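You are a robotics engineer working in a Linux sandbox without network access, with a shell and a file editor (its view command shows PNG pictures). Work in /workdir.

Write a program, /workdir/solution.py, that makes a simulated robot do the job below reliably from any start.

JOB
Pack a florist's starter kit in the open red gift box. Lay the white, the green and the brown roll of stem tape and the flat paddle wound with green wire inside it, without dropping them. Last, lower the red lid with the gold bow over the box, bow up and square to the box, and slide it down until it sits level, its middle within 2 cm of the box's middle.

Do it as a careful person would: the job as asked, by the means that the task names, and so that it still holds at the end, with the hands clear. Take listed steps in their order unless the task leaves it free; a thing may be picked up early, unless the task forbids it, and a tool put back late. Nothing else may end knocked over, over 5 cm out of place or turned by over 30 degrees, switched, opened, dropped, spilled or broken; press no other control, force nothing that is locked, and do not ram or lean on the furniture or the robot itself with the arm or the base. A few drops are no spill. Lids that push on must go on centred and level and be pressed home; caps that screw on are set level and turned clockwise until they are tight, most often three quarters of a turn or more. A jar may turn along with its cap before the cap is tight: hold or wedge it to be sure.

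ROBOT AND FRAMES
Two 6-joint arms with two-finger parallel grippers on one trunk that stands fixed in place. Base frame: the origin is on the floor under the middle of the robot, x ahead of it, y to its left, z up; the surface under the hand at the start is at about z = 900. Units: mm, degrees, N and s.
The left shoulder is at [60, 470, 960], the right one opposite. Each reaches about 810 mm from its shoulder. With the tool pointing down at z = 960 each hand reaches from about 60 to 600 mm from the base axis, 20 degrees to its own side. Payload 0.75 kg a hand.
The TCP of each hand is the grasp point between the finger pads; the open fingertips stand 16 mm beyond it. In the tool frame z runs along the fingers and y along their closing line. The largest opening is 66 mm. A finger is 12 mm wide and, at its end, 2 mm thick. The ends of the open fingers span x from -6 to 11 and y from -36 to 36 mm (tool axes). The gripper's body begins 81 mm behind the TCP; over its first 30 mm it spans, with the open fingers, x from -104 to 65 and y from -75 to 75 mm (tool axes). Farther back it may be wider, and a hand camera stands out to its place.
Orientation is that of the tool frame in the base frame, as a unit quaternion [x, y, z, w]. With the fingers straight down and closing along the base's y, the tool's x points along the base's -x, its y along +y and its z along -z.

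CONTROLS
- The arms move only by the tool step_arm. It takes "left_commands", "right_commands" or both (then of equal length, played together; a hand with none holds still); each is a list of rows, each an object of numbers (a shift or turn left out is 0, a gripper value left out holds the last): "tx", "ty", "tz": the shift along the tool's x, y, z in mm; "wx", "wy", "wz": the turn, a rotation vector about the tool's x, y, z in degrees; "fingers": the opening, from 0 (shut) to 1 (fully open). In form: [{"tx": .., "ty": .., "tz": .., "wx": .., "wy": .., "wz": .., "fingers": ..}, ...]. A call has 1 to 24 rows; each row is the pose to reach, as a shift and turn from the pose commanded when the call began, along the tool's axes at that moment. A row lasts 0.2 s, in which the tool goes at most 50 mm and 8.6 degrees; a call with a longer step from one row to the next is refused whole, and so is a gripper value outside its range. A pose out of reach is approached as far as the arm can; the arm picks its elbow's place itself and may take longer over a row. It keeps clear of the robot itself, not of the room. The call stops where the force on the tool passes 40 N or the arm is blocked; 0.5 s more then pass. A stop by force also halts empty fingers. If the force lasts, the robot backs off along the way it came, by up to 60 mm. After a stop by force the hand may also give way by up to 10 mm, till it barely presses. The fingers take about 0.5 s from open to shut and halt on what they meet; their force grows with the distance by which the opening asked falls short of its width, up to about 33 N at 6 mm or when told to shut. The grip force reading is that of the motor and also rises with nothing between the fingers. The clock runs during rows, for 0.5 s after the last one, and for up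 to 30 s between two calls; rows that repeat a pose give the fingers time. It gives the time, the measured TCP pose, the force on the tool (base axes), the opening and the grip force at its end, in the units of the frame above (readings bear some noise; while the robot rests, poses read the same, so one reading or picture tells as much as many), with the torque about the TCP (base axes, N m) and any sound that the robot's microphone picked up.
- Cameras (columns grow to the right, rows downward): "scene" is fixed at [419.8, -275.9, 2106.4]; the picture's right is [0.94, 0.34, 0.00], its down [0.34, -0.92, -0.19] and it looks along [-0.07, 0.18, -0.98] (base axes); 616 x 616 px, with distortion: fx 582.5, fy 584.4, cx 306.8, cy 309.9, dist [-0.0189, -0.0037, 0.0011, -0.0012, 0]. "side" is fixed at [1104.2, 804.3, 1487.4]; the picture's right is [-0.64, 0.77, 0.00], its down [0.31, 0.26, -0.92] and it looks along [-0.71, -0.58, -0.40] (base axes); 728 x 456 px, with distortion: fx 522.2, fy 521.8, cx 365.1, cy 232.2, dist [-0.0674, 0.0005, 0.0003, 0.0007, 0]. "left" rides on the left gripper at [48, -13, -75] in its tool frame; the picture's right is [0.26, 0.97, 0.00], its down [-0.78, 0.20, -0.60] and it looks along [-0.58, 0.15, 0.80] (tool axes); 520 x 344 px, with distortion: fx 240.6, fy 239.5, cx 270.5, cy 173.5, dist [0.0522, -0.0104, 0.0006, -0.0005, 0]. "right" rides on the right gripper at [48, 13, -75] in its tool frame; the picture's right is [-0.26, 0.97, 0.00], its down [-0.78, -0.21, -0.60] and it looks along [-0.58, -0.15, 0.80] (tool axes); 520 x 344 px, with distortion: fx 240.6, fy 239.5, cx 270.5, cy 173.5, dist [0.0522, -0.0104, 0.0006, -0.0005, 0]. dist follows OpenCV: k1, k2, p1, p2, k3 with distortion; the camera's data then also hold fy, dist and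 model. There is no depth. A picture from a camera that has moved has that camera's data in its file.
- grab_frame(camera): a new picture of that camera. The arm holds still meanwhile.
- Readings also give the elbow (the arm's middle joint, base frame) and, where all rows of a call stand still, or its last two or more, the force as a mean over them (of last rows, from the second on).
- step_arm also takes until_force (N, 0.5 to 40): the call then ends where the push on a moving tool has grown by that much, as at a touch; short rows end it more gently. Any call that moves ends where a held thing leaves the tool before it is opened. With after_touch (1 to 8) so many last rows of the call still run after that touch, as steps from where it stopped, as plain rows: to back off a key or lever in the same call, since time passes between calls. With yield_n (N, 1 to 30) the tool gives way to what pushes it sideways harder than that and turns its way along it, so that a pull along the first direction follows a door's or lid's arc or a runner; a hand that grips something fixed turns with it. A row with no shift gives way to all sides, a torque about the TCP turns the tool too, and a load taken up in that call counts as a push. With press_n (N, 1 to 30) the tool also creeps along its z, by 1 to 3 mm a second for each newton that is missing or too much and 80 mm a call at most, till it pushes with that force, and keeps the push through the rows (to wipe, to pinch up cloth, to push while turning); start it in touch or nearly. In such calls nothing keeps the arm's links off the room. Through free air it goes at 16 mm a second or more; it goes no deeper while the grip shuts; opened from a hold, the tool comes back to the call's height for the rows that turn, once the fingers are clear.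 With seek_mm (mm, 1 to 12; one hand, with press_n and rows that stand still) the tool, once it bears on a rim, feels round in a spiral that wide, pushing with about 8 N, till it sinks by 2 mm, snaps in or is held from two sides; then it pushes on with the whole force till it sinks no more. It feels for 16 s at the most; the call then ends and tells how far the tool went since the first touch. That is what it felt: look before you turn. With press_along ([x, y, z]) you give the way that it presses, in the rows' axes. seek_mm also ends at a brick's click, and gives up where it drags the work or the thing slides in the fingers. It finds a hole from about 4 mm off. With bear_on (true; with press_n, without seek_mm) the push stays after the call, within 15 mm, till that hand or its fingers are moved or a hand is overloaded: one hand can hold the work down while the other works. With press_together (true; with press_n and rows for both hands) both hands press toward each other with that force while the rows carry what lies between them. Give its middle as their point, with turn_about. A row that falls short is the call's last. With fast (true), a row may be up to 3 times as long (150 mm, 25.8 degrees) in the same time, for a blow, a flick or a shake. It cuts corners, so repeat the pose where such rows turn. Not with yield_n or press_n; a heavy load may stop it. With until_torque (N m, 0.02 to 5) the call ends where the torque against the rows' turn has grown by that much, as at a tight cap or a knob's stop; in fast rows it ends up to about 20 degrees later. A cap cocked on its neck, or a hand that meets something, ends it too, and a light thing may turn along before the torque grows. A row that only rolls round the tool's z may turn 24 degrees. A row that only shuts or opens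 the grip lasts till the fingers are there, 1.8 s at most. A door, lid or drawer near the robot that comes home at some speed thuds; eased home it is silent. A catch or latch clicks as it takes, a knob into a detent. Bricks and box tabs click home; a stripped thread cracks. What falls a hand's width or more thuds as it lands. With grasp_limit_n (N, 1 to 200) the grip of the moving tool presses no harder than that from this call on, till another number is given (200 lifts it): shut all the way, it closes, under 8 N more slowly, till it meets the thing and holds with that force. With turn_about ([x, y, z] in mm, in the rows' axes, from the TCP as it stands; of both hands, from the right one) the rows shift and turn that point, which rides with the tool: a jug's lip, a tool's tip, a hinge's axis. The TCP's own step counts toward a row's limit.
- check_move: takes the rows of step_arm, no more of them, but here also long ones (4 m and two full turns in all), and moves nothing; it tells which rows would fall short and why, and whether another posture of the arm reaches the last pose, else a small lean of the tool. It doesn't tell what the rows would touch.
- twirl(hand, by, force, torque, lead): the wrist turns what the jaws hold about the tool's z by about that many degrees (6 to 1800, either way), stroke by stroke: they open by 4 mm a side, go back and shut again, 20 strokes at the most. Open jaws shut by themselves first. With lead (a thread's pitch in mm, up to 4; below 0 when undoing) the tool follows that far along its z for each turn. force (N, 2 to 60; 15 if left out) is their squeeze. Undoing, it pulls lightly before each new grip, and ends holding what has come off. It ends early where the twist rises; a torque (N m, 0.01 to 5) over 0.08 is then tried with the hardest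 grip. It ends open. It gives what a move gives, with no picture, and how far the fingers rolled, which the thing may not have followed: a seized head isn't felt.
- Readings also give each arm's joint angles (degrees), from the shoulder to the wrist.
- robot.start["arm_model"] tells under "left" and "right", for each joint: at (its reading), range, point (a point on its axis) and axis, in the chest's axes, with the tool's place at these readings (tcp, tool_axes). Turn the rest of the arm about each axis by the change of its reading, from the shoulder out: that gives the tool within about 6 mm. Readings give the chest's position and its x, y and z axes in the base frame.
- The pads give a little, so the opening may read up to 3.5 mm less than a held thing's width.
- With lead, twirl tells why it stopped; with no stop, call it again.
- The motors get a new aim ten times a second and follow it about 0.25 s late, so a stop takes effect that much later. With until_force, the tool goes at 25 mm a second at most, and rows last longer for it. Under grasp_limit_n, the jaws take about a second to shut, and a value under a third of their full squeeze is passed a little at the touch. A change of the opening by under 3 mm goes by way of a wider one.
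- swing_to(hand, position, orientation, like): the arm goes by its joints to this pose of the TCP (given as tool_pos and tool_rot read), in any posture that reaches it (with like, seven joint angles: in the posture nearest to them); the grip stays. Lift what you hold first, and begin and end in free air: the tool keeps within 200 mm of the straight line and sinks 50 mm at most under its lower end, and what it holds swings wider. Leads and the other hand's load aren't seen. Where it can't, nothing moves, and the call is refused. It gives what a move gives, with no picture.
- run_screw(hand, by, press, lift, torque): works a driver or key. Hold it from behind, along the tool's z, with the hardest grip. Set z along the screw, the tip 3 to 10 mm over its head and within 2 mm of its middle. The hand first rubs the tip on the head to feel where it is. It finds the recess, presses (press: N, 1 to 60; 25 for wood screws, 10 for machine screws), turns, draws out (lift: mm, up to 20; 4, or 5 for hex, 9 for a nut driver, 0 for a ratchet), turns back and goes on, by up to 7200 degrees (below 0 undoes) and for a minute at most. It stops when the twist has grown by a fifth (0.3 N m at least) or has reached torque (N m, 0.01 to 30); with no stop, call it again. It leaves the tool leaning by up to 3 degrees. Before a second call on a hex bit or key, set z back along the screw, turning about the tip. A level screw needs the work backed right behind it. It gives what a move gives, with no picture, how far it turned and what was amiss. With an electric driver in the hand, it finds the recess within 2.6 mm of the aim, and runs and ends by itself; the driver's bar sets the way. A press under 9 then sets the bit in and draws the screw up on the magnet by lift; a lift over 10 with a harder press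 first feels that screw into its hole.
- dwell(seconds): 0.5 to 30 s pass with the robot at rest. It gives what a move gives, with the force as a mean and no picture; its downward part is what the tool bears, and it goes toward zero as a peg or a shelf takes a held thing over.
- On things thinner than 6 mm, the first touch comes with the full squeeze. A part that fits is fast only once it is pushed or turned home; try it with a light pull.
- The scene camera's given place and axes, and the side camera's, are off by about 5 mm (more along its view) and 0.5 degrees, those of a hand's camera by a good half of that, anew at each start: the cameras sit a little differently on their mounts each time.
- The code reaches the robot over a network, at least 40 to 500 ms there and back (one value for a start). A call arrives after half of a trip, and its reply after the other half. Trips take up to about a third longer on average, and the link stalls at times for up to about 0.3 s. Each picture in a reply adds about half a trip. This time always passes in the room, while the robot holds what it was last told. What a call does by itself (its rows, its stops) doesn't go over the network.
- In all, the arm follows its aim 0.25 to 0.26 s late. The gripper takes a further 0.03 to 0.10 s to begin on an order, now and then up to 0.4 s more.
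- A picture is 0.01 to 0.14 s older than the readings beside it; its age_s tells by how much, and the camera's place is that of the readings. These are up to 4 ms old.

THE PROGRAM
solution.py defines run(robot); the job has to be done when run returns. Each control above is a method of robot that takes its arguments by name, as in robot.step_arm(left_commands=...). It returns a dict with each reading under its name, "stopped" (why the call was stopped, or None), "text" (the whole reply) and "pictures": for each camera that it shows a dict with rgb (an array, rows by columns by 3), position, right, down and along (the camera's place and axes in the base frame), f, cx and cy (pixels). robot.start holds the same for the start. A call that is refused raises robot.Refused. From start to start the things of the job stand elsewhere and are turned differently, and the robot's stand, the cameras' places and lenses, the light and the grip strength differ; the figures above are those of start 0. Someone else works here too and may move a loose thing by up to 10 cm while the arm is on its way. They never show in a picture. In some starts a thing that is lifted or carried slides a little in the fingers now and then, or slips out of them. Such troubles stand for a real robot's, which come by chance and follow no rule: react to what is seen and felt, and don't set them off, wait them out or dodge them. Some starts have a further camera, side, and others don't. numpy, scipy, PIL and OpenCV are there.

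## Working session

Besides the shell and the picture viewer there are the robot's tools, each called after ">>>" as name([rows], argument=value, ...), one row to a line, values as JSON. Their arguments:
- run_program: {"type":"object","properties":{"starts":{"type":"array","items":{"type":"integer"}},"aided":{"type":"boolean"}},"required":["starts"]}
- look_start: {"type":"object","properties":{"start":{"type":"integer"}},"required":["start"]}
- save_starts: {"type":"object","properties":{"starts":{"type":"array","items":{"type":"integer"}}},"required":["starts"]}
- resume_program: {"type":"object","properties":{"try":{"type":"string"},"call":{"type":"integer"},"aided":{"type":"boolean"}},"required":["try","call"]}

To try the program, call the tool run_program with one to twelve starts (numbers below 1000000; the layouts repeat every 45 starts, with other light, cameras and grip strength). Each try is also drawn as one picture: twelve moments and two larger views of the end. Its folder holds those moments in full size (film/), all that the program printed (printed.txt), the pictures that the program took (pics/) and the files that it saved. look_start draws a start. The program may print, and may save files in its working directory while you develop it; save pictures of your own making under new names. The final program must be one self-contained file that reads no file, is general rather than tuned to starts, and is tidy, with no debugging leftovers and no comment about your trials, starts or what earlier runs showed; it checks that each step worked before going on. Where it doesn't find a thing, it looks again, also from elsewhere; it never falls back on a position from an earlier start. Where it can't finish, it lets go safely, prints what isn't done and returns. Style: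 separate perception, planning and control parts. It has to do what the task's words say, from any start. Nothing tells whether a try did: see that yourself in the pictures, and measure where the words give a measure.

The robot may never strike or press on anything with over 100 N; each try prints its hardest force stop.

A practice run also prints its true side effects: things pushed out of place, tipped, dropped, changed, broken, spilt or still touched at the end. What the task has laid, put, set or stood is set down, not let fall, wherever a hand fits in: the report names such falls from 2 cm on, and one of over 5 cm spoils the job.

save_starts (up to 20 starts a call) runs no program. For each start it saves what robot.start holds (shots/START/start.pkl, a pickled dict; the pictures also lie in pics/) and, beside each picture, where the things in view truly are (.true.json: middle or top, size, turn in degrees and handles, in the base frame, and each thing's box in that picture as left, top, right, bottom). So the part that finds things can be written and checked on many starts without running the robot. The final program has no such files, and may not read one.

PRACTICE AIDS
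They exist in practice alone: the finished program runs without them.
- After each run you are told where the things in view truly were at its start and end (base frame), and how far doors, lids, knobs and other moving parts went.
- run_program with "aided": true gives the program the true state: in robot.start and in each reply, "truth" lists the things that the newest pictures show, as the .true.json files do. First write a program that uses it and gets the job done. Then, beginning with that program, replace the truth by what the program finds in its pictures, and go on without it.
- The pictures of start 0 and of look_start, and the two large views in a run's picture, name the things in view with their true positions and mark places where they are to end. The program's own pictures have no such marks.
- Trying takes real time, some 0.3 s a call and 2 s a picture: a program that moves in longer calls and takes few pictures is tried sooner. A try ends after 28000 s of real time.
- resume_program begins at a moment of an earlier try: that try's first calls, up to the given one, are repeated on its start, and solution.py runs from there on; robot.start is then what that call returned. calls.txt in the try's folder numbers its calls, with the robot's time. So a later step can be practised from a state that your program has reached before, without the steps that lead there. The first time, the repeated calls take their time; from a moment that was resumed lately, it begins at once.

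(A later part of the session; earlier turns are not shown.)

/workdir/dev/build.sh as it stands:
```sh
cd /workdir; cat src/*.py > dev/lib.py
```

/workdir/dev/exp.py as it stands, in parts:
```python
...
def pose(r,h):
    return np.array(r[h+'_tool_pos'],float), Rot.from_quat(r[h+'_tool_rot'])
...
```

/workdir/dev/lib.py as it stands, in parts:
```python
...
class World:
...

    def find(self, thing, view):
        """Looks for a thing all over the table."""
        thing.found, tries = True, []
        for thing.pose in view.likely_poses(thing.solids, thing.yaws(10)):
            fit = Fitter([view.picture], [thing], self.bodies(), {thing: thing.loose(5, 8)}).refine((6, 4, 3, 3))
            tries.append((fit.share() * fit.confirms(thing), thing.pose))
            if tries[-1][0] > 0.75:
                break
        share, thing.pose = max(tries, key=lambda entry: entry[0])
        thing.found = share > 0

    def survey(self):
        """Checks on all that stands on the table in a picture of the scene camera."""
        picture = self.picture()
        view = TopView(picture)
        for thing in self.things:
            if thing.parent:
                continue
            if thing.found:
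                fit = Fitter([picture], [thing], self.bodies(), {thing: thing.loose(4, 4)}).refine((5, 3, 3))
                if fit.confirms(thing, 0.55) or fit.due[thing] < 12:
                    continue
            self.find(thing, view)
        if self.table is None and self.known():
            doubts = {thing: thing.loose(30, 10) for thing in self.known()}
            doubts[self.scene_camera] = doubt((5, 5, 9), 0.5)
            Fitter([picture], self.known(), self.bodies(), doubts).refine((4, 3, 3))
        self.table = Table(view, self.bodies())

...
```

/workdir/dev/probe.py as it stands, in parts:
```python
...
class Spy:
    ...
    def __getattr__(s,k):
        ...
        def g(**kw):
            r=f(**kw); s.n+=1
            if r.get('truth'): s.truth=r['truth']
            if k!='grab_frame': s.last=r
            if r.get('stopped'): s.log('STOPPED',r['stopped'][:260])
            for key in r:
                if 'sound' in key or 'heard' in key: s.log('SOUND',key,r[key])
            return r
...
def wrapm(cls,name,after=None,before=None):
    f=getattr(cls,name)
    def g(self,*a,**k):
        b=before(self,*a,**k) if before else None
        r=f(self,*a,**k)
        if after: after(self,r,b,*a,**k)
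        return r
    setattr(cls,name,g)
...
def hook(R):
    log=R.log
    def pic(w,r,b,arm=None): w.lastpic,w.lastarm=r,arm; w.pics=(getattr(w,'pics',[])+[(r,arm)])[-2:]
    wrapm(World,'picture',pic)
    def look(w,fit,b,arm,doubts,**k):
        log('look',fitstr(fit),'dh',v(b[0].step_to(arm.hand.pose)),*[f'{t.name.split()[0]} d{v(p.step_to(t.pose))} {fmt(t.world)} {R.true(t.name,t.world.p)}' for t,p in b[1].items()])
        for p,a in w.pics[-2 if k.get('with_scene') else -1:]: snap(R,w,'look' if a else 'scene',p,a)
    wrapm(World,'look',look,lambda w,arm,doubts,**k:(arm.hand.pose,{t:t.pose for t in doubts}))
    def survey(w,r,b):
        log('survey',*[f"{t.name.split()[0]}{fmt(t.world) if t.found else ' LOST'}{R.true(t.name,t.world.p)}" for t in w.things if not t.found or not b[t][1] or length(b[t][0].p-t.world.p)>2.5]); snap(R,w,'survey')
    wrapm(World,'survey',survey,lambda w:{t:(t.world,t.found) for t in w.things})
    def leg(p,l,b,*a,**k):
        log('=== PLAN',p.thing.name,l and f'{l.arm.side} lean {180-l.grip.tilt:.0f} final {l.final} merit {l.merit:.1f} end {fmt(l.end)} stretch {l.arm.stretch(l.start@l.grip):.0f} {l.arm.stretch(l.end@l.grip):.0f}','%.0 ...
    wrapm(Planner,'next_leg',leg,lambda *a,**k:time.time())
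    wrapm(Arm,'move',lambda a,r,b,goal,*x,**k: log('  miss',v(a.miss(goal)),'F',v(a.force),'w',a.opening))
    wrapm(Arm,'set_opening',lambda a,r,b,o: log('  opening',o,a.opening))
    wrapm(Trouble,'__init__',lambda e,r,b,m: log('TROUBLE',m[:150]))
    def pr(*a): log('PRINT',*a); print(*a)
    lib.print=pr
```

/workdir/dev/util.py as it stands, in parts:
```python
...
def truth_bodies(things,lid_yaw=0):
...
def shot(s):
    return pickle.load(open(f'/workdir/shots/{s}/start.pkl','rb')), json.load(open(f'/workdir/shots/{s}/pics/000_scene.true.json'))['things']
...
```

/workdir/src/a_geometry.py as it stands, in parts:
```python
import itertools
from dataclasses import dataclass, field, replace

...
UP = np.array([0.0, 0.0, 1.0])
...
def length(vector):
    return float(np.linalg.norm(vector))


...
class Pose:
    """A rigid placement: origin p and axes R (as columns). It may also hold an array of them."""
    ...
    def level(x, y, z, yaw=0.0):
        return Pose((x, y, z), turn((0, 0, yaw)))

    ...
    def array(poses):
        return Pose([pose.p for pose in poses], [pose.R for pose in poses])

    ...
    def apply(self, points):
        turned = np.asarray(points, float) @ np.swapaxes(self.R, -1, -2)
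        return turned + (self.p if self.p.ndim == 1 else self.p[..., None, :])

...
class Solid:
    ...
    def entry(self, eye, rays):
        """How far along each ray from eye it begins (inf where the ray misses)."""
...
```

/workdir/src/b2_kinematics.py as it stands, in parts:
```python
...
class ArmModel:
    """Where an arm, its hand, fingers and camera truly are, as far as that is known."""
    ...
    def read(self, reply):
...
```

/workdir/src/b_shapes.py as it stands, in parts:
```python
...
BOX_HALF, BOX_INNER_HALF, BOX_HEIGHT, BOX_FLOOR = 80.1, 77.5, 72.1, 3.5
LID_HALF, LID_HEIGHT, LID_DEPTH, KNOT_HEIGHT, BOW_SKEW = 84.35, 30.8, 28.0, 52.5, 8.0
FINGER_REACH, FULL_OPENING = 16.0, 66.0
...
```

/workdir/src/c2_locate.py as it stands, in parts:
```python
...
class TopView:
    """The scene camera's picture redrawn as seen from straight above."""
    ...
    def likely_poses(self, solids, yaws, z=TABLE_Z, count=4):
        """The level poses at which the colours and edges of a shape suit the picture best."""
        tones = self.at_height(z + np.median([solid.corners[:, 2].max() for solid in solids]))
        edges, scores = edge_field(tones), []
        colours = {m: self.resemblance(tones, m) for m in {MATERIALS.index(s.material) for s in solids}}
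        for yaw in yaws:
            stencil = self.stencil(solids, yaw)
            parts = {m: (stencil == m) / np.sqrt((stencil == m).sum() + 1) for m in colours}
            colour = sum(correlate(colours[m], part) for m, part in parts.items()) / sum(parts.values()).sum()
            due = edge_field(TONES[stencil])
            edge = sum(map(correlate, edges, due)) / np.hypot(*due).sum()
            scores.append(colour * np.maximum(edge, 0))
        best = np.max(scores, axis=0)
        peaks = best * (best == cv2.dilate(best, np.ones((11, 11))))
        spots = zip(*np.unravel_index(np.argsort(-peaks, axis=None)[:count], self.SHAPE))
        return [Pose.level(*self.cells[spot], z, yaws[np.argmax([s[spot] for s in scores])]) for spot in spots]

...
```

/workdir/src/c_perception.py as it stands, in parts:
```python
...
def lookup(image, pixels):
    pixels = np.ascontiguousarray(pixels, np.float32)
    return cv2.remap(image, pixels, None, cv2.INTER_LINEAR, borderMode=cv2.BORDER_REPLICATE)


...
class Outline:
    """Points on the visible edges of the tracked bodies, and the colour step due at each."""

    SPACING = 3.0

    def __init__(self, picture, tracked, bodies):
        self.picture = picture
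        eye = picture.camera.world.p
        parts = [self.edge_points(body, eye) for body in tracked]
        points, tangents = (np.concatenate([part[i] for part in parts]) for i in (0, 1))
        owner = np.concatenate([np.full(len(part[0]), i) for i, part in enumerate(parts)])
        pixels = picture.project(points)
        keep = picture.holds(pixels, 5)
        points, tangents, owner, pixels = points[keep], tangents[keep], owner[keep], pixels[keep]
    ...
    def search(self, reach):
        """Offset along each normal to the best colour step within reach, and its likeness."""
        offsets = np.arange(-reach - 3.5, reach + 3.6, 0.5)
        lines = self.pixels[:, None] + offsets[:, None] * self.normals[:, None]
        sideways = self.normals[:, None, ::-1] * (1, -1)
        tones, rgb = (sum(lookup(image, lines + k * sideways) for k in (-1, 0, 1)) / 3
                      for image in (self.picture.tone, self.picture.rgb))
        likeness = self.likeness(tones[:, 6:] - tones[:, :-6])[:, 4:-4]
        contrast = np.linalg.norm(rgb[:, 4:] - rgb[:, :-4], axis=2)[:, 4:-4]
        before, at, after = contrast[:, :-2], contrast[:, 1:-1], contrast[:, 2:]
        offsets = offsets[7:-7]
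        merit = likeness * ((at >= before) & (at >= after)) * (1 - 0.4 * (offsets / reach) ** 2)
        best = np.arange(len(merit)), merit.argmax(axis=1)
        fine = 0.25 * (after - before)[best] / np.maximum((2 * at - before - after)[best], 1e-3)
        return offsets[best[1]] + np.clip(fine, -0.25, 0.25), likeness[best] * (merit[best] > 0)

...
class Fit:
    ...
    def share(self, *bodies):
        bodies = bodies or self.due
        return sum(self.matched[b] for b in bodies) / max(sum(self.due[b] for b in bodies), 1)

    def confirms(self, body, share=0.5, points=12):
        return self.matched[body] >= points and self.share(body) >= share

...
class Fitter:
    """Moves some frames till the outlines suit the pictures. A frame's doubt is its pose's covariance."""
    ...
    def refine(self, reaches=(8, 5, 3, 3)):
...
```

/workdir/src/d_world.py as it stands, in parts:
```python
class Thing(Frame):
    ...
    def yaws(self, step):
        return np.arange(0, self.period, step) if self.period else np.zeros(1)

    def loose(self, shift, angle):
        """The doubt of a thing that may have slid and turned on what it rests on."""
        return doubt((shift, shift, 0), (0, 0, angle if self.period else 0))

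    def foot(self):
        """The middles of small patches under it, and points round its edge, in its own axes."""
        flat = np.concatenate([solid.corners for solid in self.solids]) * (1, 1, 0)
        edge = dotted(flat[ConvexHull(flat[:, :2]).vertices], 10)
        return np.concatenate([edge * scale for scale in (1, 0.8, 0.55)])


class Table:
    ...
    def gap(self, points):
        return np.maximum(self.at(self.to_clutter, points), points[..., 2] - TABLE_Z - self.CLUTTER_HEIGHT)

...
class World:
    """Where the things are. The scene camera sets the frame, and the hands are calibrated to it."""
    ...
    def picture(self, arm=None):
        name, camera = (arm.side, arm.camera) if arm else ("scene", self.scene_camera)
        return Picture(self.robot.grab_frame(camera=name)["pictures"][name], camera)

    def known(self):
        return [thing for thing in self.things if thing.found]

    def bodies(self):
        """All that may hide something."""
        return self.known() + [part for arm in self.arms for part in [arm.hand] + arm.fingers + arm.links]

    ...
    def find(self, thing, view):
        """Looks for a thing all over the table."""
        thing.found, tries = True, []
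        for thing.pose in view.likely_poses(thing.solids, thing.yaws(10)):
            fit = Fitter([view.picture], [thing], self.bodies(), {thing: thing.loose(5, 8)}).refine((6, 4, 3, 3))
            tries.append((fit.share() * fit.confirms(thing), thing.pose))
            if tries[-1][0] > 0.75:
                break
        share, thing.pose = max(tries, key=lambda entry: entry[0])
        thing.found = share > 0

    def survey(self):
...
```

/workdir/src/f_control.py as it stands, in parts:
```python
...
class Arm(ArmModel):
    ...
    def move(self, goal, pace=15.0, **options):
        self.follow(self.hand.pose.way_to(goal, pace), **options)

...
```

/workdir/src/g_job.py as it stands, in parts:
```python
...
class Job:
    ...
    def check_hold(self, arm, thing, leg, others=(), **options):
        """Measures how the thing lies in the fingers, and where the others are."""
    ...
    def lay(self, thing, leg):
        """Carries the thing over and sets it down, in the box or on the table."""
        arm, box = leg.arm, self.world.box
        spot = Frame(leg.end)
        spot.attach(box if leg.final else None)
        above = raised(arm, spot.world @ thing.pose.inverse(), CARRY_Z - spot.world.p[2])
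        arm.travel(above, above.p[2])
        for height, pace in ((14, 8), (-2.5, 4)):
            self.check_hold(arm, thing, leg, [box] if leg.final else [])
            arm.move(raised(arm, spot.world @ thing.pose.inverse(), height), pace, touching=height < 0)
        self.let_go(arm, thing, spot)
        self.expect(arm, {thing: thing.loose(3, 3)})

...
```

View /workdir/v/a.png

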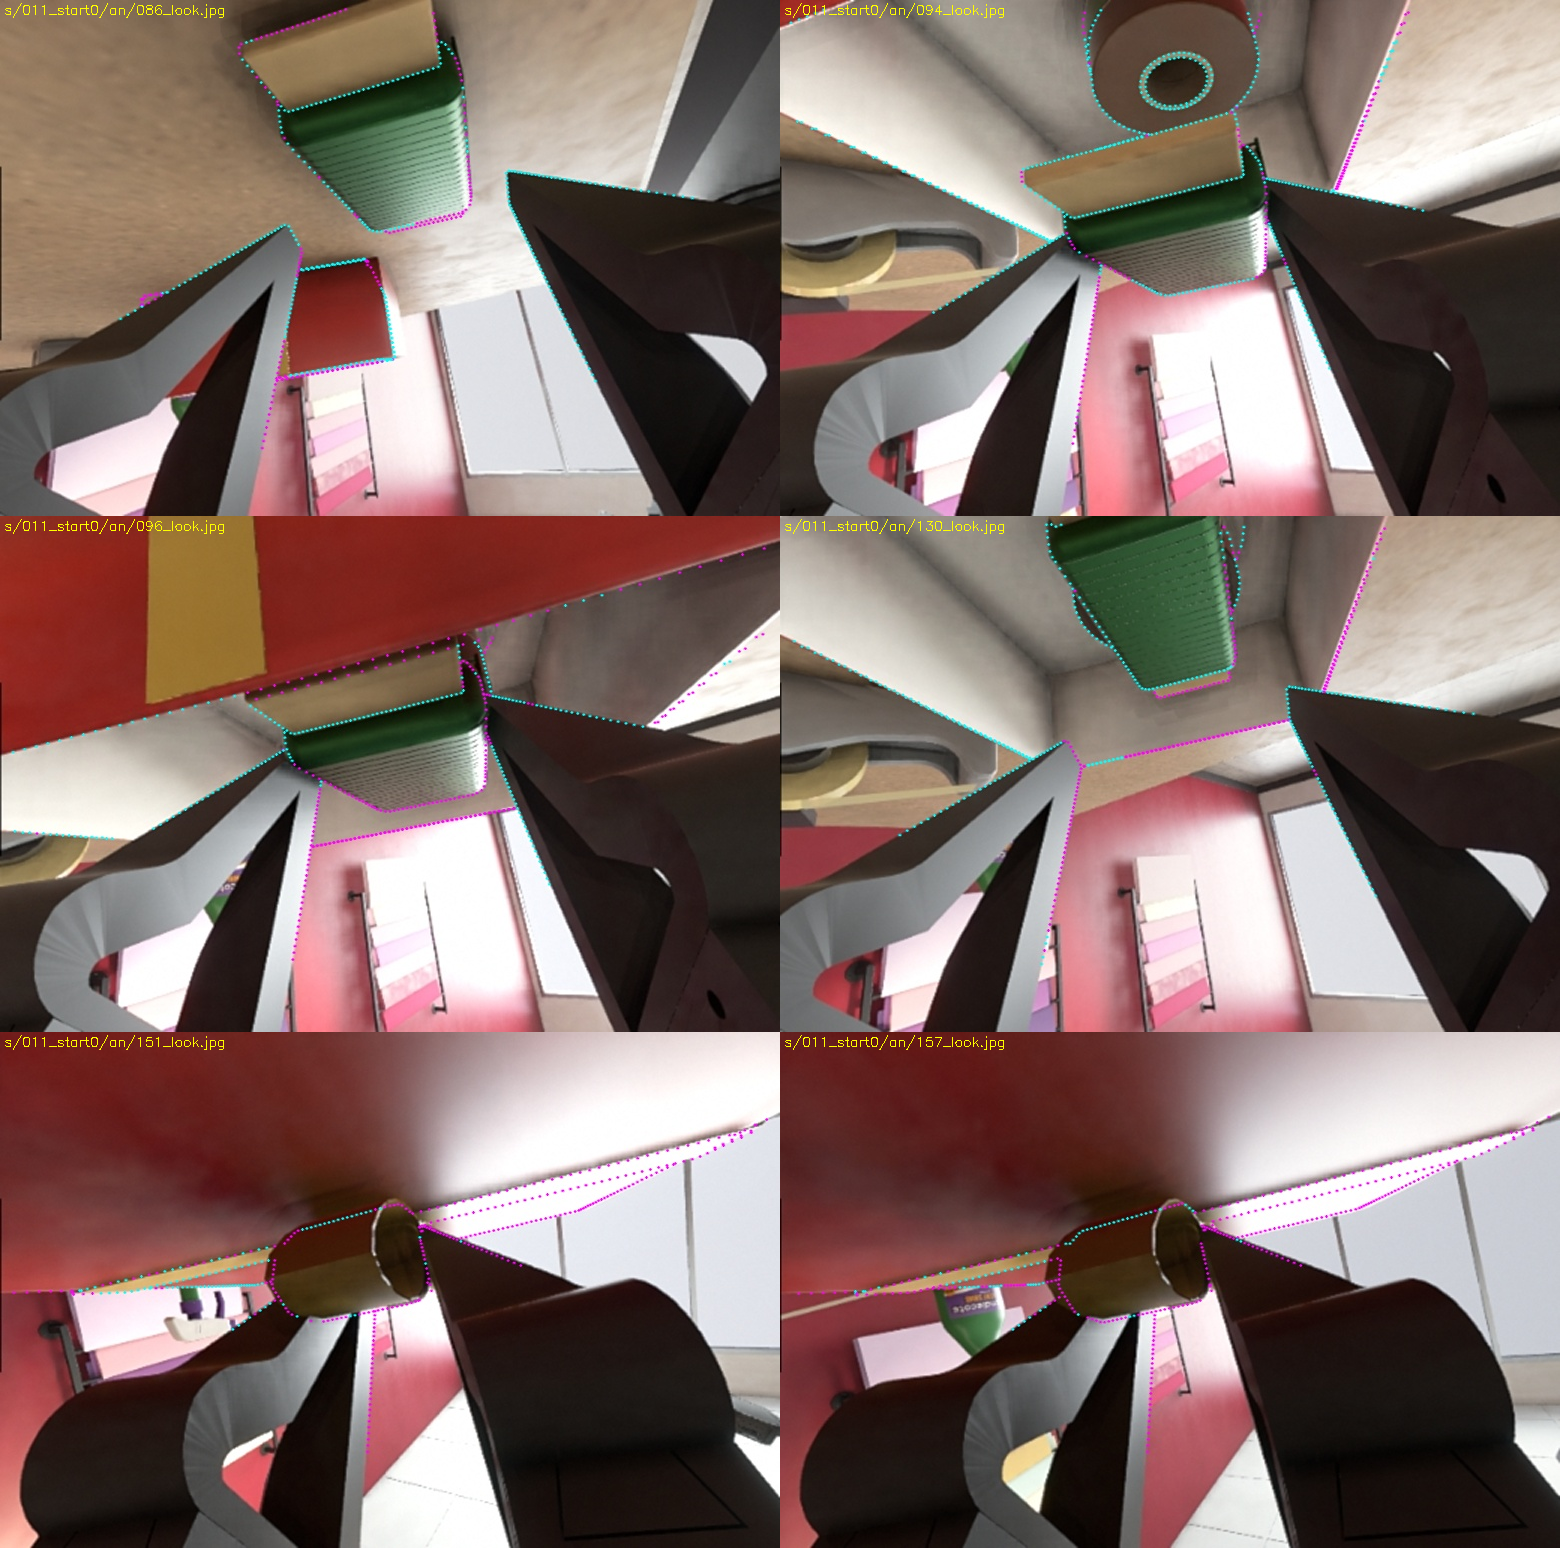

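View /workdir/v/b.png

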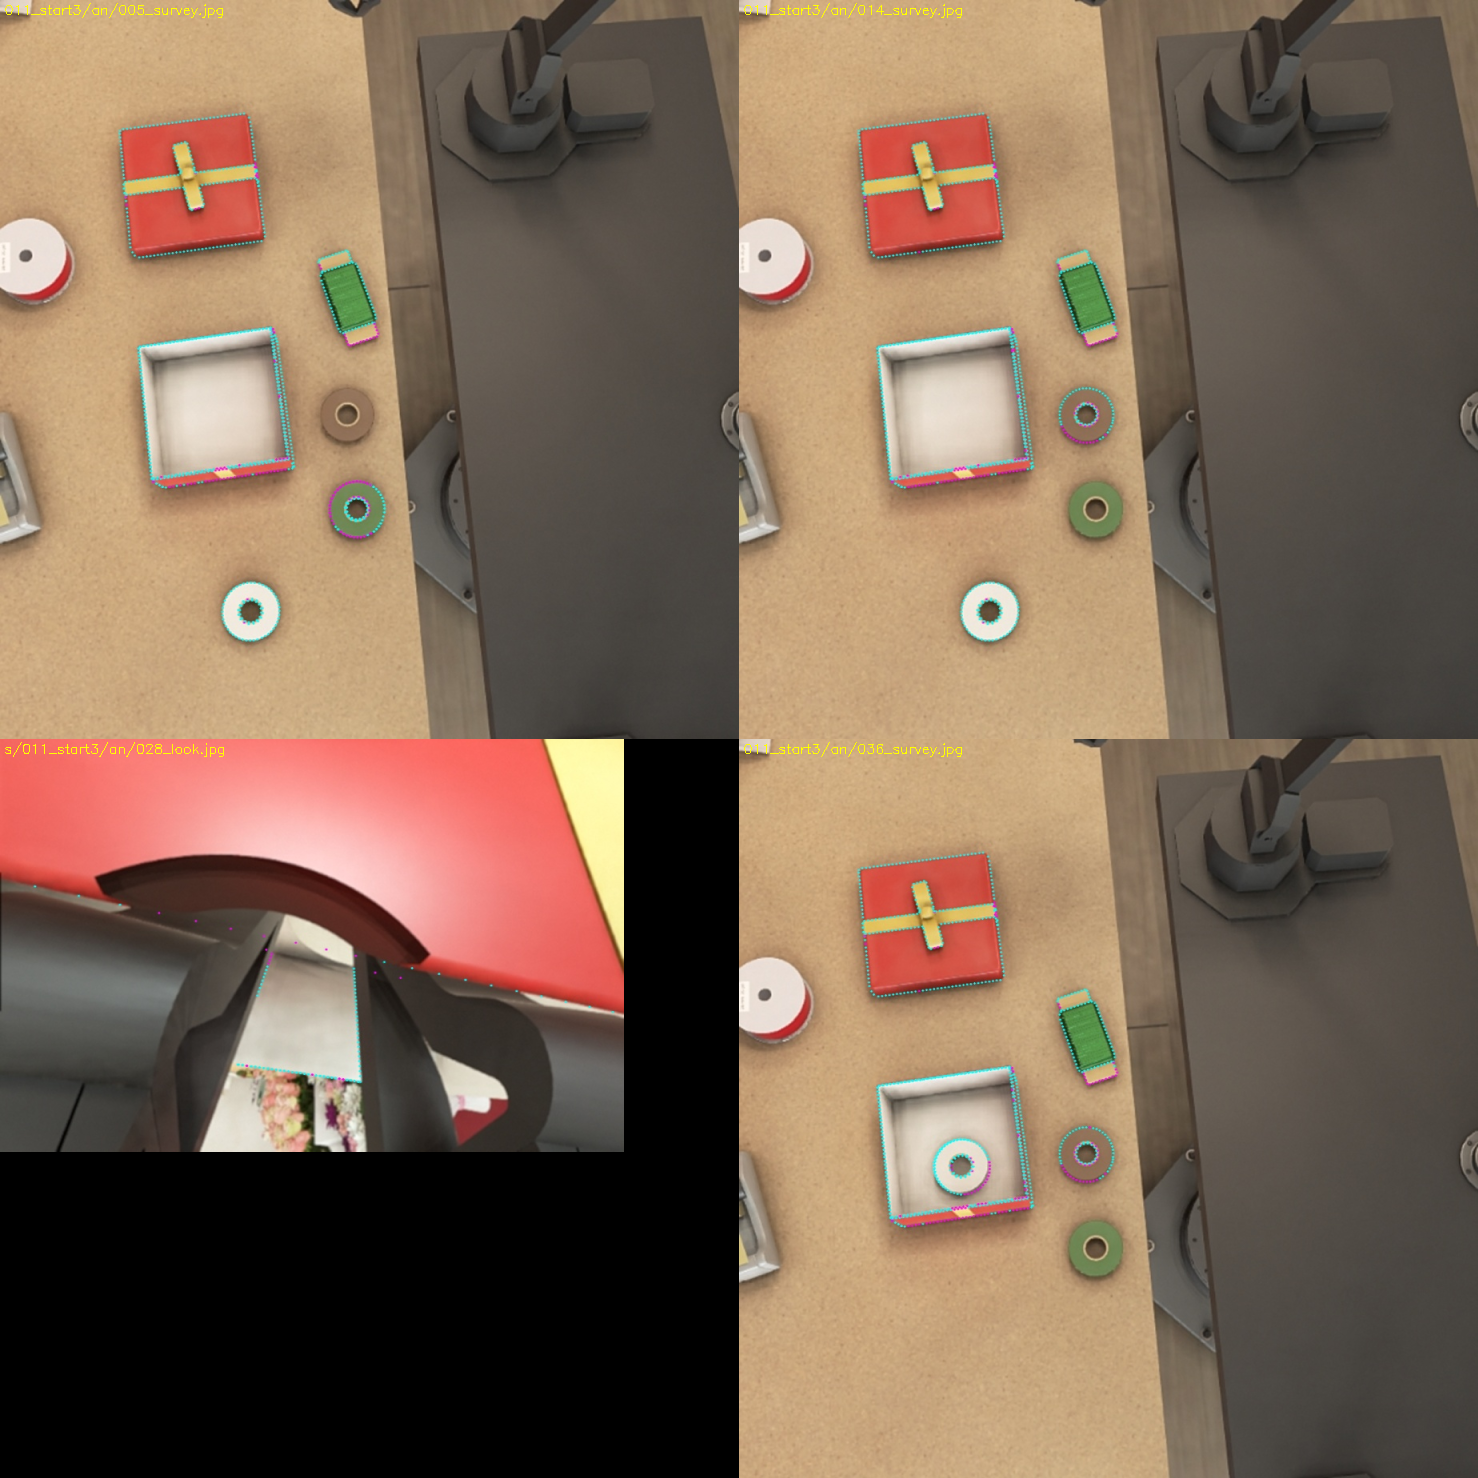

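```bash
cd /workdir; cd src; mv a_geometry.py 1_geometry.py; mv b_shapes.py 2_shapes.py; mv b2_kinematics.py 3_kinematics.py; mv c_perception.py 4_perception.py; mv c2_locate.py 5_locate.py; mv d_world.py 6_world.py; mv e_planning.py 7_planning.py; mv f_control.py 8_control.py; mv g_job.py 9_job.py; cd ..
python3 - <<'E'
import re
def sub(f,a,b):
    s=open(f).read(); assert s.count(a)==1,(f,a,s.count(a)); open(f,'w').write(s.replace(a,b))
sub('src/1_geometry.py','from dataclasses import dataclass, field, replace','from dataclasses import dataclass')
sub('src/2_shapes.py','84.35, 30.8, 28.0','84.35, 30.8, 26.0')
sub('src/4_perception.py','''        tones, rgb = (sum(lookup(image, lines + k * sideways) for k in (-1, 0, 1)) / 3
                      for image in (self.picture.tone, self.picture.rgb))
        likeness = self.likeness(tones[:, 6:] - tones[:, :-6])[:, 4:-4]
''','''        tones, rgb = (np.array([lookup(image, lines + k * sideways) for k in (-1.5, 0, 1.5)])
                      for image in (self.picture.tone, self.picture.rgb))
        steps, rgb = (tones[:, :, 6:] - tones[:, :, :-6]).mean(axis=0), rgb.mean(axis=0)
        across, along = ((step ** 2).sum(axis=2) for step in (steps, (tones[2] - tones[0])[:, 3:-3]))
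        any_edge = (across - 2 * along) / (across + 2 * along + self.FAINT ** 2)
        likeness = np.maximum(self.likeness(steps), self.ANY_EDGE * any_edge)[:, 4:-4]
''')
sub('src/4_perception.py','''    SPACING = 3.0

    def __init__(self, picture, tracked''','''    SPACING, FAINT, ANY_EDGE = 3.0, 0.07, 0.45

    def __init__(self, picture, tracked''')
sub('src/4_perception.py','''"""Offset along each normal to the best colour step within reach, and its likeness."""''','''"""Offset along each normal to the best edge within reach, and its likeness.

        Glare and shade change colours, so a clear edge of another colour also counts in part."""''')
sub('src/5_locate.py','''        return [Pose.level(*self.cells[spot], z, yaws[np.argmax([s[spot] for s in scores])]) for spot in spots]''',
'''        return [(best[spot], Pose.level(*self.cells[spot], z, yaws[np.argmax([s[spot] for s in scores])]))
                for spot in spots]''')
sub('src/6_world.py','''        thing.found, tries = True, []
        for thing.pose in view.likely_poses(thing.solids, thing.yaws(10)):
            fit = Fitter([view.picture], [thing], self.bodies(), {thing: thing.loose(5, 8)}).refine((6, 4, 3, 3))
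            tries.append((fit.share() * fit.confirms(thing), thing.pose))
            if tries[-1][0] > 0.75:
                break
        share, thing.pose = max(tries, key=lambda entry: entry[0])
        thing.found = share > 0
''','''        others = [other for other in self.known() if other is not thing and not other.parent]
        thing.found = True
        for score, thing.pose in view.likely_poses(thing.solids, thing.yaws(10)):
            if any(other.gap(thing.pose.apply(thing.foot()) + 3 * UP).min() < -2 for other in others):
                continue
            fit = Fitter([view.picture], [thing], self.bodies(), {thing: thing.loose(5, 8)}).refine((6, 4, 3, 3))
            if fit.confirms(thing):
                return
        thing.found = False
''')
sub('src/9_job.py','''        for height, pace in ((14, 8), (-2.5, 4)):
            self.check_hold(arm, thing, leg, [box] if leg.final else [])
            arm.move(''','''        self.check_hold(arm, thing, leg, [box] if leg.final else [])
        for height, pace in ((14, 8), (-2.5, 4)):
            arm.move(''')
E
sh dev/build.sh
python3 - <<'E'
s=open('/workdir/dev/probe.py').read()
s=s.replace("""    wrapm(World,'look',look,lambda w,arm,doubts,**k:(arm.hand.pose,{t:t.pose for t in doubts}))""",
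"""    def state(w,*a):
        keep=w.robot,w.table,getattr(w,'pics',[]),getattr(w,'lastpic',None); w.robot=w.table=w.lastpic=None; w.pics=[]
        for x in w.arms: x.robot=None
        b=pickle.dumps((w,)+a)
        w.robot,w.table,w.pics,w.lastpic=keep
        for x in w.arms: x.robot=keep[0]
        R.frames=[]; return b
    def store(kind,b):
        os.makedirs('st',exist_ok=True); pickle.dump((b,R.frames,R.truth),open(f'st/{R.n:03d}_{kind}.pkl','wb'))
    wrapm(World,'look',look,lambda w,arm,doubts,**k:(arm.hand.pose,{t:t.pose for t in doubts}))
    wrapm(World,'look',lambda w,r,b,*a,**k:store('look',b),lambda w,arm,doubts,**k:state(w,arm,doubts,k))
    wrapm(World,'survey',lambda w,r,b,*a,**k:store('survey',b),lambda w,*a:state(w,*a))""")
s=s.replace("if k!='grab_frame': s.last=r","if k!='grab_frame': s.last=r\n            else: s.frames.append({'pictures':r['pictures']})")
s=s.replace("s.n=0;","s.n=0; s.frames=[];")
s=s.replace("def survey(w,r,b):","def survey(w,r,b,*a):").replace("wrapm(World,'survey',survey,lambda w:","wrapm(World,'survey',survey,lambda w,*a:")
open('/workdir/dev/probe.py','w').write(s)
E
cat > dev/t13.py <<'E'
"""first survey on the saved shots: proposal scores and shares"""
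from probe import *
class Fake:
    def __init__(s,st): s.start=st
    def grab_frame(s,camera): return s.start
for s in range(30):
    st,T=shot(s); arms=[ArmModel(st,x) for x in('left','right')]; w=World(Fake(st),arms); w.survey(); tb=truth_bodies(T)
    pic=w.picture(); view=TopView(pic); out=[]
    for t in w.things:
        n=t.name.split()[0]; sc=view.likely_poses(t.solids,t.yaws(10))
        f=Fitter([pic],[t],w.bodies(),{t:t.loose(.1,.1)}).refine((3,))
        out.append(f"{n[:2]} {length((t.pose.p-tb[n].pose.p)[:2]) if t.found else -1:.0f} s{sc[0][0]:.2f}/{sc[1][0]:.2f} f{f.share():.2f}")
    print(s,' | '.join(out))
E
cd dev; time python3 t13.py
```

```text
0 bo 8 s0.40/0.22 f0.91 | li 4 s0.60/0.12 f0.93 | wh 8 s0.56/0.24 f0.91 | gr 10 s0.55/0.22 f0.81 | br 8 s0.45/0.24 f0.81 | pa 8 s0.59/0.11 f0.91
1 bo 12 s0.46/0.16 f0.88 | li 9 s0.53/0.12 f0.88 | wh 13 s0.57/0.21 f0.90 | gr 14 s0.52/0.22 f0.83 | br 14 s0.52/0.23 f0.76 | pa 12 s0.59/0.13 f0.89
2 bo 8 s0.42/0.14 f0.95 | li 8 s0.61/0.13 f0.92 | wh 10 s0.58/0.23 f1.00 | gr 9 s0.57/0.23 f0.85 | br 8 s0.54/0.25 f0.73 | pa 8 s0.62/0.14 f0.80
3 bo 10 s0.46/0.12 f0.90 | li 11 s0.42/0.11 f0.98 | wh 9 s0.54/0.24 f0.96 | gr 7 s0.54/0.22 f0.89 | br 8 s0.49/0.27 f0.60 | pa 8 s0.42/0.10 f0.83
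4 bo 14 s0.50/0.16 f0.90 | li 16 s0.58/0.14 f0.88 | wh 16 s0.57/0.24 f1.00 | gr 14 s0.59/0.22 f0.86 | br 13 s0.52/0.25 f0.77 | pa 15 s0.37/0.12 f0.82
5 bo 14 s0.49/0.14 f0.88 | li 12 s0.59/0.12 f0.88 | wh 15 s0.55/0.23 f0.93 | gr 17 s0.56/0.21 f0.83 | br 15 s0.47/0.24 f0.72 | pa 15 s0.59/0.11 f0.90
6 bo 0 s0.41/0.15 f0.81 | li 2 s0.31/0.08 f0.85 | wh 2 s0.52/0.22 f1.00 | gr 3 s0.52/0.19 f0.89 | br 3 s0.44/0.25 f0.83 | pa 3 s0.48/0.11 f0.88
7 bo 15 s0.56/0.28 f0.96 | li 16 s0.52/0.14 f0.96 | wh 13 s0.60/0.25 f1.00 | gr 13 s0.62/0.24 f0.75 | br 14 s0.57/0.26 f0.47 | pa 15 s0.63/0.13 f0.95
8 bo 6 s0.39/0.15 f0.86 | li 8 s0.53/0.10 f0.84 | wh 1 s0.57/0.23 f1.00 | gr 7 s0.59/0.24 f0.91 | br 8 s0.45/0.26 f0.78 | pa 9 s0.62/0.13 f0.94
9 bo 8 s0.51/0.09 f0.95 | li 9 s0.67/0.15 f0.97 | wh 8 s0.60/0.24 f1.00 | gr 7 s0.62/0.24 f0.86 | br 7 s0.54/0.27 f0.63 | pa 9 s0.64/0.12 f0.90
10 bo 4 s0.47/0.16 f0.87 | li 6 s0.53/0.12 f0.91 | wh 5 s0.57/0.23 f0.90 | gr 4 s0.55/0.23 f0.84 | br 5 s0.53/0.23 f0.86 | pa 5 s0.61/0.12 f0.89
11 bo 9 s0.50/0.16 f0.95 | li 11 s0.53/0.12 f0.94 | wh 7 s0.56/0.24 f1.00 | gr 8 s0.61/0.22 f0.86 | br 10 s0.49/0.25 f0.78 | pa 10 s0.60/0.12 f0.87
12 bo 10 s0.45/0.17 f0.91 | li 9 s0.59/0.12 f0.92 | wh 12 s0.57/0.24 f0.91 | gr 15 s0.54/0.23 f0.91 | br 13 s0.50/0.25 f0.86 | pa 11 s0.26/0.25 f0.77
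13 bo 14 s0.40/0.15 f0.88 | li 13 s0.71/0.14 f0.97 | wh 14 s0.58/0.24 f0.82 | gr 16 s0.60/0.23 f0.89 | br 17 s0.25/0.24 f0.94 | pa 15 s0.59/0.13 f0.89
14 bo 2 s0.52/0.14 f0.84 | li 2 s0.44/0.10 f0.87 | wh 3 s0.58/0.23 f0.94 | gr 1 s0.58/0.23 f0.91 | br 2 s0.47/0.25 f0.76 | pa 1 s0.60/0.13 f0.88
15 bo 8 s0.51/0.16 f0.94 | li 8 s0.67/0.14 f0.92 | wh 8 s0.56/0.24 f1.00 | gr 8 s0.60/0.22 f0.68 | br -1 s0.52/0.27 f0.00 | pa 10 s0.59/0.12 f0.80
16 bo 3 s0.44/0.23 f0.91 | li 5 s0.62/0.12 f0.97 | wh 3 s0.55/0.22 f0.91 | gr 4 s0.52/0.23 f0.93 | br 4 s0.36/0.25 f0.94 | pa 4 s0.63/0.12 f0.87
17 bo 10 s0.47/0.11 f0.98 | li 10 s0.58/0.13 f0.88 | wh 11 s0.57/0.20 f1.00 | gr 11 s0.45/0.24 f0.89 | br 10 s0.52/0.26 f0.69 | pa 9 s0.24/0.12 f0.98
18 bo 8 s0.44/0.11 f0.93 | li 9 s0.67/0.12 f0.85 | wh 6 s0.59/0.23 f1.00 | gr 7 s0.60/0.24 f0.86 | br 9 s0.54/0.26 f0.78 | pa 10 s0.65/0.13 f0.92
19 bo 6 s0.41/0.15 f0.90 | li 5 s0.59/0.12 f0.91 | wh 7 s0.59/0.25 f1.00 | gr 7 s0.61/0.24 f0.88 | br 7 s0.54/0.26 f0.76 | pa 5 s0.63/0.12 f0.86
20 bo 13 s0.46/0.10 f0.95 | li 12 s0.43/0.10 f0.92 | wh 12 s0.60/0.21 f0.97 | gr 12 s0.57/0.24 f0.95 | br 12 s0.51/0.27 f0.61 | pa 13 s0.65/0.13 f0.92
21 bo 5 s0.46/0.14 f0.93 | li 5 s0.54/0.12 f0.96 | wh 5 s0.57/0.23 f1.00 | gr 4 s0.55/0.22 f0.82 | br 3 s0.51/0.24 f0.59 | pa 5 s0.65/0.14 f0.93
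22 bo 11 s0.55/0.11 f0.99 | li 11 s0.61/0.12 f0.95 | wh 11 s0.57/0.23 f0.84 | gr 10 s0.60/0.23 f0.91 | br 10 s0.55/0.25 f0.91 | pa 11 s0.60/0.13 f0.90
23 bo 8 s0.53/0.17 f0.95 | li 6 s0.55/0.11 f0.94 | wh 8 s0.58/0.24 f0.95 | gr 7 s0.51/0.24 f0.91 | br 7 s0.49/0.25 f0.94 | pa 7 s0.61/0.12 f0.96
24 bo 3 s0.40/0.09 f0.94 | li 4 s0.51/0.12 f0.80 | wh 4 s0.58/0.24 f0.98 | gr 2 s0.60/0.24 f0.88 | br 3 s0.53/0.25 f0.82 | pa 3 s0.67/0.11 f0.93
25 bo 10 s0.42/0.18 f0.85 | li 11 s0.63/0.13 f0.95 | wh 10 s0.57/0.24 f0.86 | gr 9 s0.44/0.21 f0.83 | br 10 s0.43/0.23 f0.81 | pa 11 s0.59/0.11 f0.83
26 bo 8 s0.49/0.18 f0.89 | li 8 s0.68/0.13 f0.98 | wh 6 s0.57/0.20 f1.00 | gr 7 s0.46/0.21 f0.89 | br 8 s0.40/0.24 f0.96 | pa 8 s0.64/0.12 f0.94
27 bo 9 s0.50/0.15 f0.97 | li 11 s0.49/0.11 f0.93 | wh 8 s0.57/0.24 f0.90 | gr 7 s0.59/0.24 f0.82 | br 7 s0.55/0.24 f0.80 | pa 9 s0.65/0.13 f0.92
28 bo 7 s0.41/0.12 f0.91 | li 6 s0.47/0.12 f0.87 | wh 8 s0.58/0.23 f1.00 | gr 6 s0.59/0.23 f0.86 | br 4 s0.48/0.25 f0.79 | pa 5 s0.62/0.12 f0.86
29 bo 8 s0.40/0.14 f0.91 | li 8 s0.50/0.13 f0.77 | wh 6 s0.57/0.23 f1.00 | gr 6 s0.59/0.22 f0.86 | br 8 s0.52/0.24 f0.81 | pa 9 s0.58/0.12 f0.93
real	6m20.268s
user	6m21.513s
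sys	0m4.098s
```

```bash
cd /workdir; cat > dev/sub.py <<'E'
def sub(f,a,b):
    f='/workdir/src/'+f if '/' not in f else f
    s=open(f).read(); assert s.count(a)==1,(f,a,s.count(a)); open(f,'w').write(s.replace(a,b))
E
cd dev; python3 - <<'E'
from sub import sub
sub('6_world.py','def find(self, thing, view):','def find(self, thing, view, least):')
sub('6_world.py','''            if any(other.gap(thing.pose.apply(thing.foot()) + 3 * UP).min() < -2 for other in others):
                continue''','''            if score < least or any(other.gap(thing.pose.apply(thing.foot()) + 3 * UP).min() < -2 for other in others):
                continue''')
sub('6_world.py','''            if fit.confirms(thing):
                return''','''            if fit.confirms(thing, 0.85 - score):
                return''')
sub('6_world.py','''            if thing.parent:
                continue
            if thing.found:
                fit = Fitter([picture], [thing], self.bodies(), {thing: thing.loose(4, 4)}).refine((5, 3, 3))
                if fit.confirms(thing, 0.55) or fit.due[thing] < 12:
                    continue
            self.find(thing, view)
''','''            if thing.found and not thing.parent:
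                fit = Fitter([picture], [thing], self.bodies(), {thing: thing.loose(4, 4)}).refine((5, 3, 3))
                thing.found = fit.confirms(thing, 0.65) or fit.due[thing] < 12
        for least, thing in itertools.product((0.33, 0.17), self.things):
            if not thing.found:
                self.find(thing, view, least)
''')
E
sh build.sh
```

```text
(no output)
```

>>> run_program(starts=[1,2,4,5,6,7], aided=true)

```text
start 1: the program ran to its end; ended at 419 s after 182 calls; force stops 0; side effects: none; picture: runs/012_start1/film.png
truly, at the start (base frame, mm): stem tape middle [499.0, 326.0, 906.0], turned -126.0 degrees; gift box top [561.0, 67.0, 904.0], turned 17.0 degrees; stem tape middle [372.0, 395.0, 906.0], turned -158.0 degrees; stem tape middle [343.0, 185.0, 906.0], turned -154.0 degrees; paddle of florist wire middle [319.0, -61.0, 909.0], turned 35.0 degrees; box lid middle [567.0, -188.0, 926.0], turned -21.0 degrees; gift box middle [561.0, 67.0, 936.0], turned 17.0 degrees
truly, at the end (base frame, mm): stem tape middle [568.0, 79.0, 910.0], turned 178.0 degrees; stem tape middle [569.0, 74.0, 923.0], turned 146.0 degrees; stem tape middle [568.0, 79.0, 936.0], turned 178.0 degrees; paddle of florist wire middle [570.0, 74.0, 952.0], turned 153.0 degrees; box lid middle [572.0, 62.0, 972.0], turned 108.0 degrees; gift box middle [572.0, 62.0, 936.0], turned 18.0 degrees
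Trying again: the green roll isn't where it was expected
Trying again: the paddle has slid in the fingers

start 2: the program ran to its end; ended at 266 s after 128 calls; force stops 0; side effects: none; picture: runs/012_start2/film.png
truly, at the start (base frame, mm): stem tape middle [495.0, 262.0, 906.0], turned 158.0 degrees; gift box top [538.0, -7.0, 904.0], turned 106.0 degrees; stem tape middle [369.0, 290.0, 906.0], turned -93.0 degrees; stem tape middle [358.0, 100.0, 906.0], turned 38.0 degrees; paddle of florist wire middle [373.0, -60.0, 909.0], turned 86.0 degrees; box lid middle [541.0, -221.0, 926.0], turned -178.0 degrees; gift box middle [538.0, -7.0, 936.0], turned 106.0 degrees
truly, at the end (base frame, mm): stem tape middle [537.0, 19.0, 910.0], turned 115.0 degrees; gift box top [542.0, 2.0, 904.0], turned 107.0 degrees; stem tape middle [538.0, 18.0, 923.0], turned -135.0 degrees; stem tape middle [547.0, 22.0, 936.0], turned 46.0 degrees; paddle of florist wire middle [547.0, 18.0, 952.0], turned 32.0 degrees; box lid middle [542.0, 2.0, 972.0], turned -163.0 degrees; gift box middle [542.0, 2.0, 936.0], turned 107.0 degrees

start 4: the program ran to its end; ended at 298 s after 149 calls; force stops 0; side effects: none; picture: runs/012_start4/film.png
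truly, at the start (base frame, mm): stem tape middle [577.0, 186.0, 906.0], turned 143.0 degrees; gift box top [525.0, -15.0, 904.0], turned -100.0 degrees; stem tape middle [431.0, 239.0, 906.0], turned -140.0 degrees; stem tape middle [310.0, 32.0, 906.0], turned 73.0 degrees; paddle of florist wire middle [315.0, -186.0, 909.0], turned 48.0 degrees; box lid middle [489.0, -298.0, 926.0], turned -82.0 degrees; gift box middle [525.0, -15.0, 936.0], turned -100.0 degrees
truly, at the end (base frame, mm): stem tape middle [513.0, -4.0, 910.0], turned 161.0 degrees; gift box top [534.0, -6.0, 904.0], turned -101.0 degrees; stem tape middle [518.0, -5.0, 923.0], turned -119.0 degrees; stem tape middle [512.0, -6.0, 936.0], turned 63.0 degrees; paddle of florist wire middle [520.0, -9.0, 952.0], turned 35.0 degrees; box lid middle [535.0, -6.0, 972.0], turned -101.0 degrees; gift box middle [534.0, -6.0, 936.0], turned -101.0 degrees

start 5: the program ran to its end; ended at 320 s after 158 calls; force stops 0; side effects: none; picture: runs/012_start5/film.png
truly, at the start (base frame, mm): stem tape middle [468.0, 334.0, 906.0], turned -172.0 degrees; gift box top [550.0, 117.0, 904.0], turned 69.0 degrees; stem tape middle [314.0, 248.0, 906.0], turned 85.0 degrees; stem tape middle [327.0, 145.0, 906.0], turned -21.0 degrees; paddle of florist wire middle [309.0, -56.0, 909.0], turned -75.0 degrees; box lid middle [583.0, -187.0, 926.0], turned -96.0 degrees; gift box middle [550.0, 117.0, 936.0], turned 69.0 degrees
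truly, at the end (base frame, mm): stem tape middle [531.0, 111.0, 910.0], turned 179.0 degrees; stem tape middle [529.0, 112.0, 923.0], turned 108.0 degrees; stem tape middle [527.0, 113.0, 936.0], turned -12.0 degrees; paddle of florist wire middle [535.0, 111.0, 952.0], turned -81.0 degrees; box lid middle [549.0, 111.0, 972.0], turned -22.0 degrees; gift box middle [550.0, 112.0, 936.0], turned 68.0 degrees
Trying again: the lid isn't where it was expected

start 6: the program ran to its end; ended at 428 s after 226 calls; force stops 0; side effects: none; picture: runs/012_start6/film.png
truly, at the start (base frame, mm): stem tape middle [500.0, 112.0, 906.0], turned 91.0 degrees; gift box top [539.0, -44.0, 904.0], turned -174.0 degrees; stem tape middle [323.0, 121.0, 906.0], turned -53.0 degrees; stem tape middle [302.0, 6.0, 906.0], turned 31.0 degrees; paddle of florist wire middle [345.0, -299.0, 909.0], turned -43.0 degrees; box lid middle [529.0, -301.0, 926.0], turned 15.0 degrees; gift box middle [539.0, -44.0, 936.0], turned -174.0 degrees
truly, at the end (base frame, mm): stem tape middle [523.0, -32.0, 910.0], turned 86.0 degrees; stem tape middle [531.0, -28.0, 923.0], turned -59.0 degrees; stem tape middle [532.0, -28.0, 936.0], turned -69.0 degrees; paddle of florist wire middle [538.0, -35.0, 952.0], turned 37.0 degrees; box lid middle [545.0, -33.0, 972.0], turned 6.0 degrees; gift box middle [545.0, -34.0, 936.0], turned -174.0 degrees
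Trying again: the white roll isn't where it was expected

start 7: the program ran to its end; ended at 276 s after 148 calls; force stops 0; side effects: none; picture: runs/012_start7/film.png
truly, at the start (base frame, mm): stem tape middle [636.0, 297.0, 906.0], turned 17.0 degrees; gift box top [553.0, 120.0, 904.0], turned -90.0 degrees; stem tape middle [499.0, 384.0, 906.0], turned -72.0 degrees; stem tape middle [401.0, 237.0, 906.0], turned -173.0 degrees; paddle of florist wire middle [344.0, -22.0, 909.0], turned -32.0 degrees; box lid middle [568.0, -110.0, 926.0], turned -173.0 degrees; gift box middle [553.0, 120.0, 936.0], turned -90.0 degrees
truly, at the end (base frame, mm): stem tape middle [543.0, 112.0, 910.0], turned 14.0 degrees; stem tape middle [544.0, 109.0, 923.0], turned -65.0 degrees; stem tape middle [546.0, 109.0, 936.0], turned -144.0 degrees; paddle of florist wire middle [552.0, 109.0, 952.0], turned -31.0 degrees; box lid middle [561.0, 115.0, 972.0], turned 0.0 degrees; gift box middle [560.0, 115.0, 936.0], turned -90.0 degrees
```

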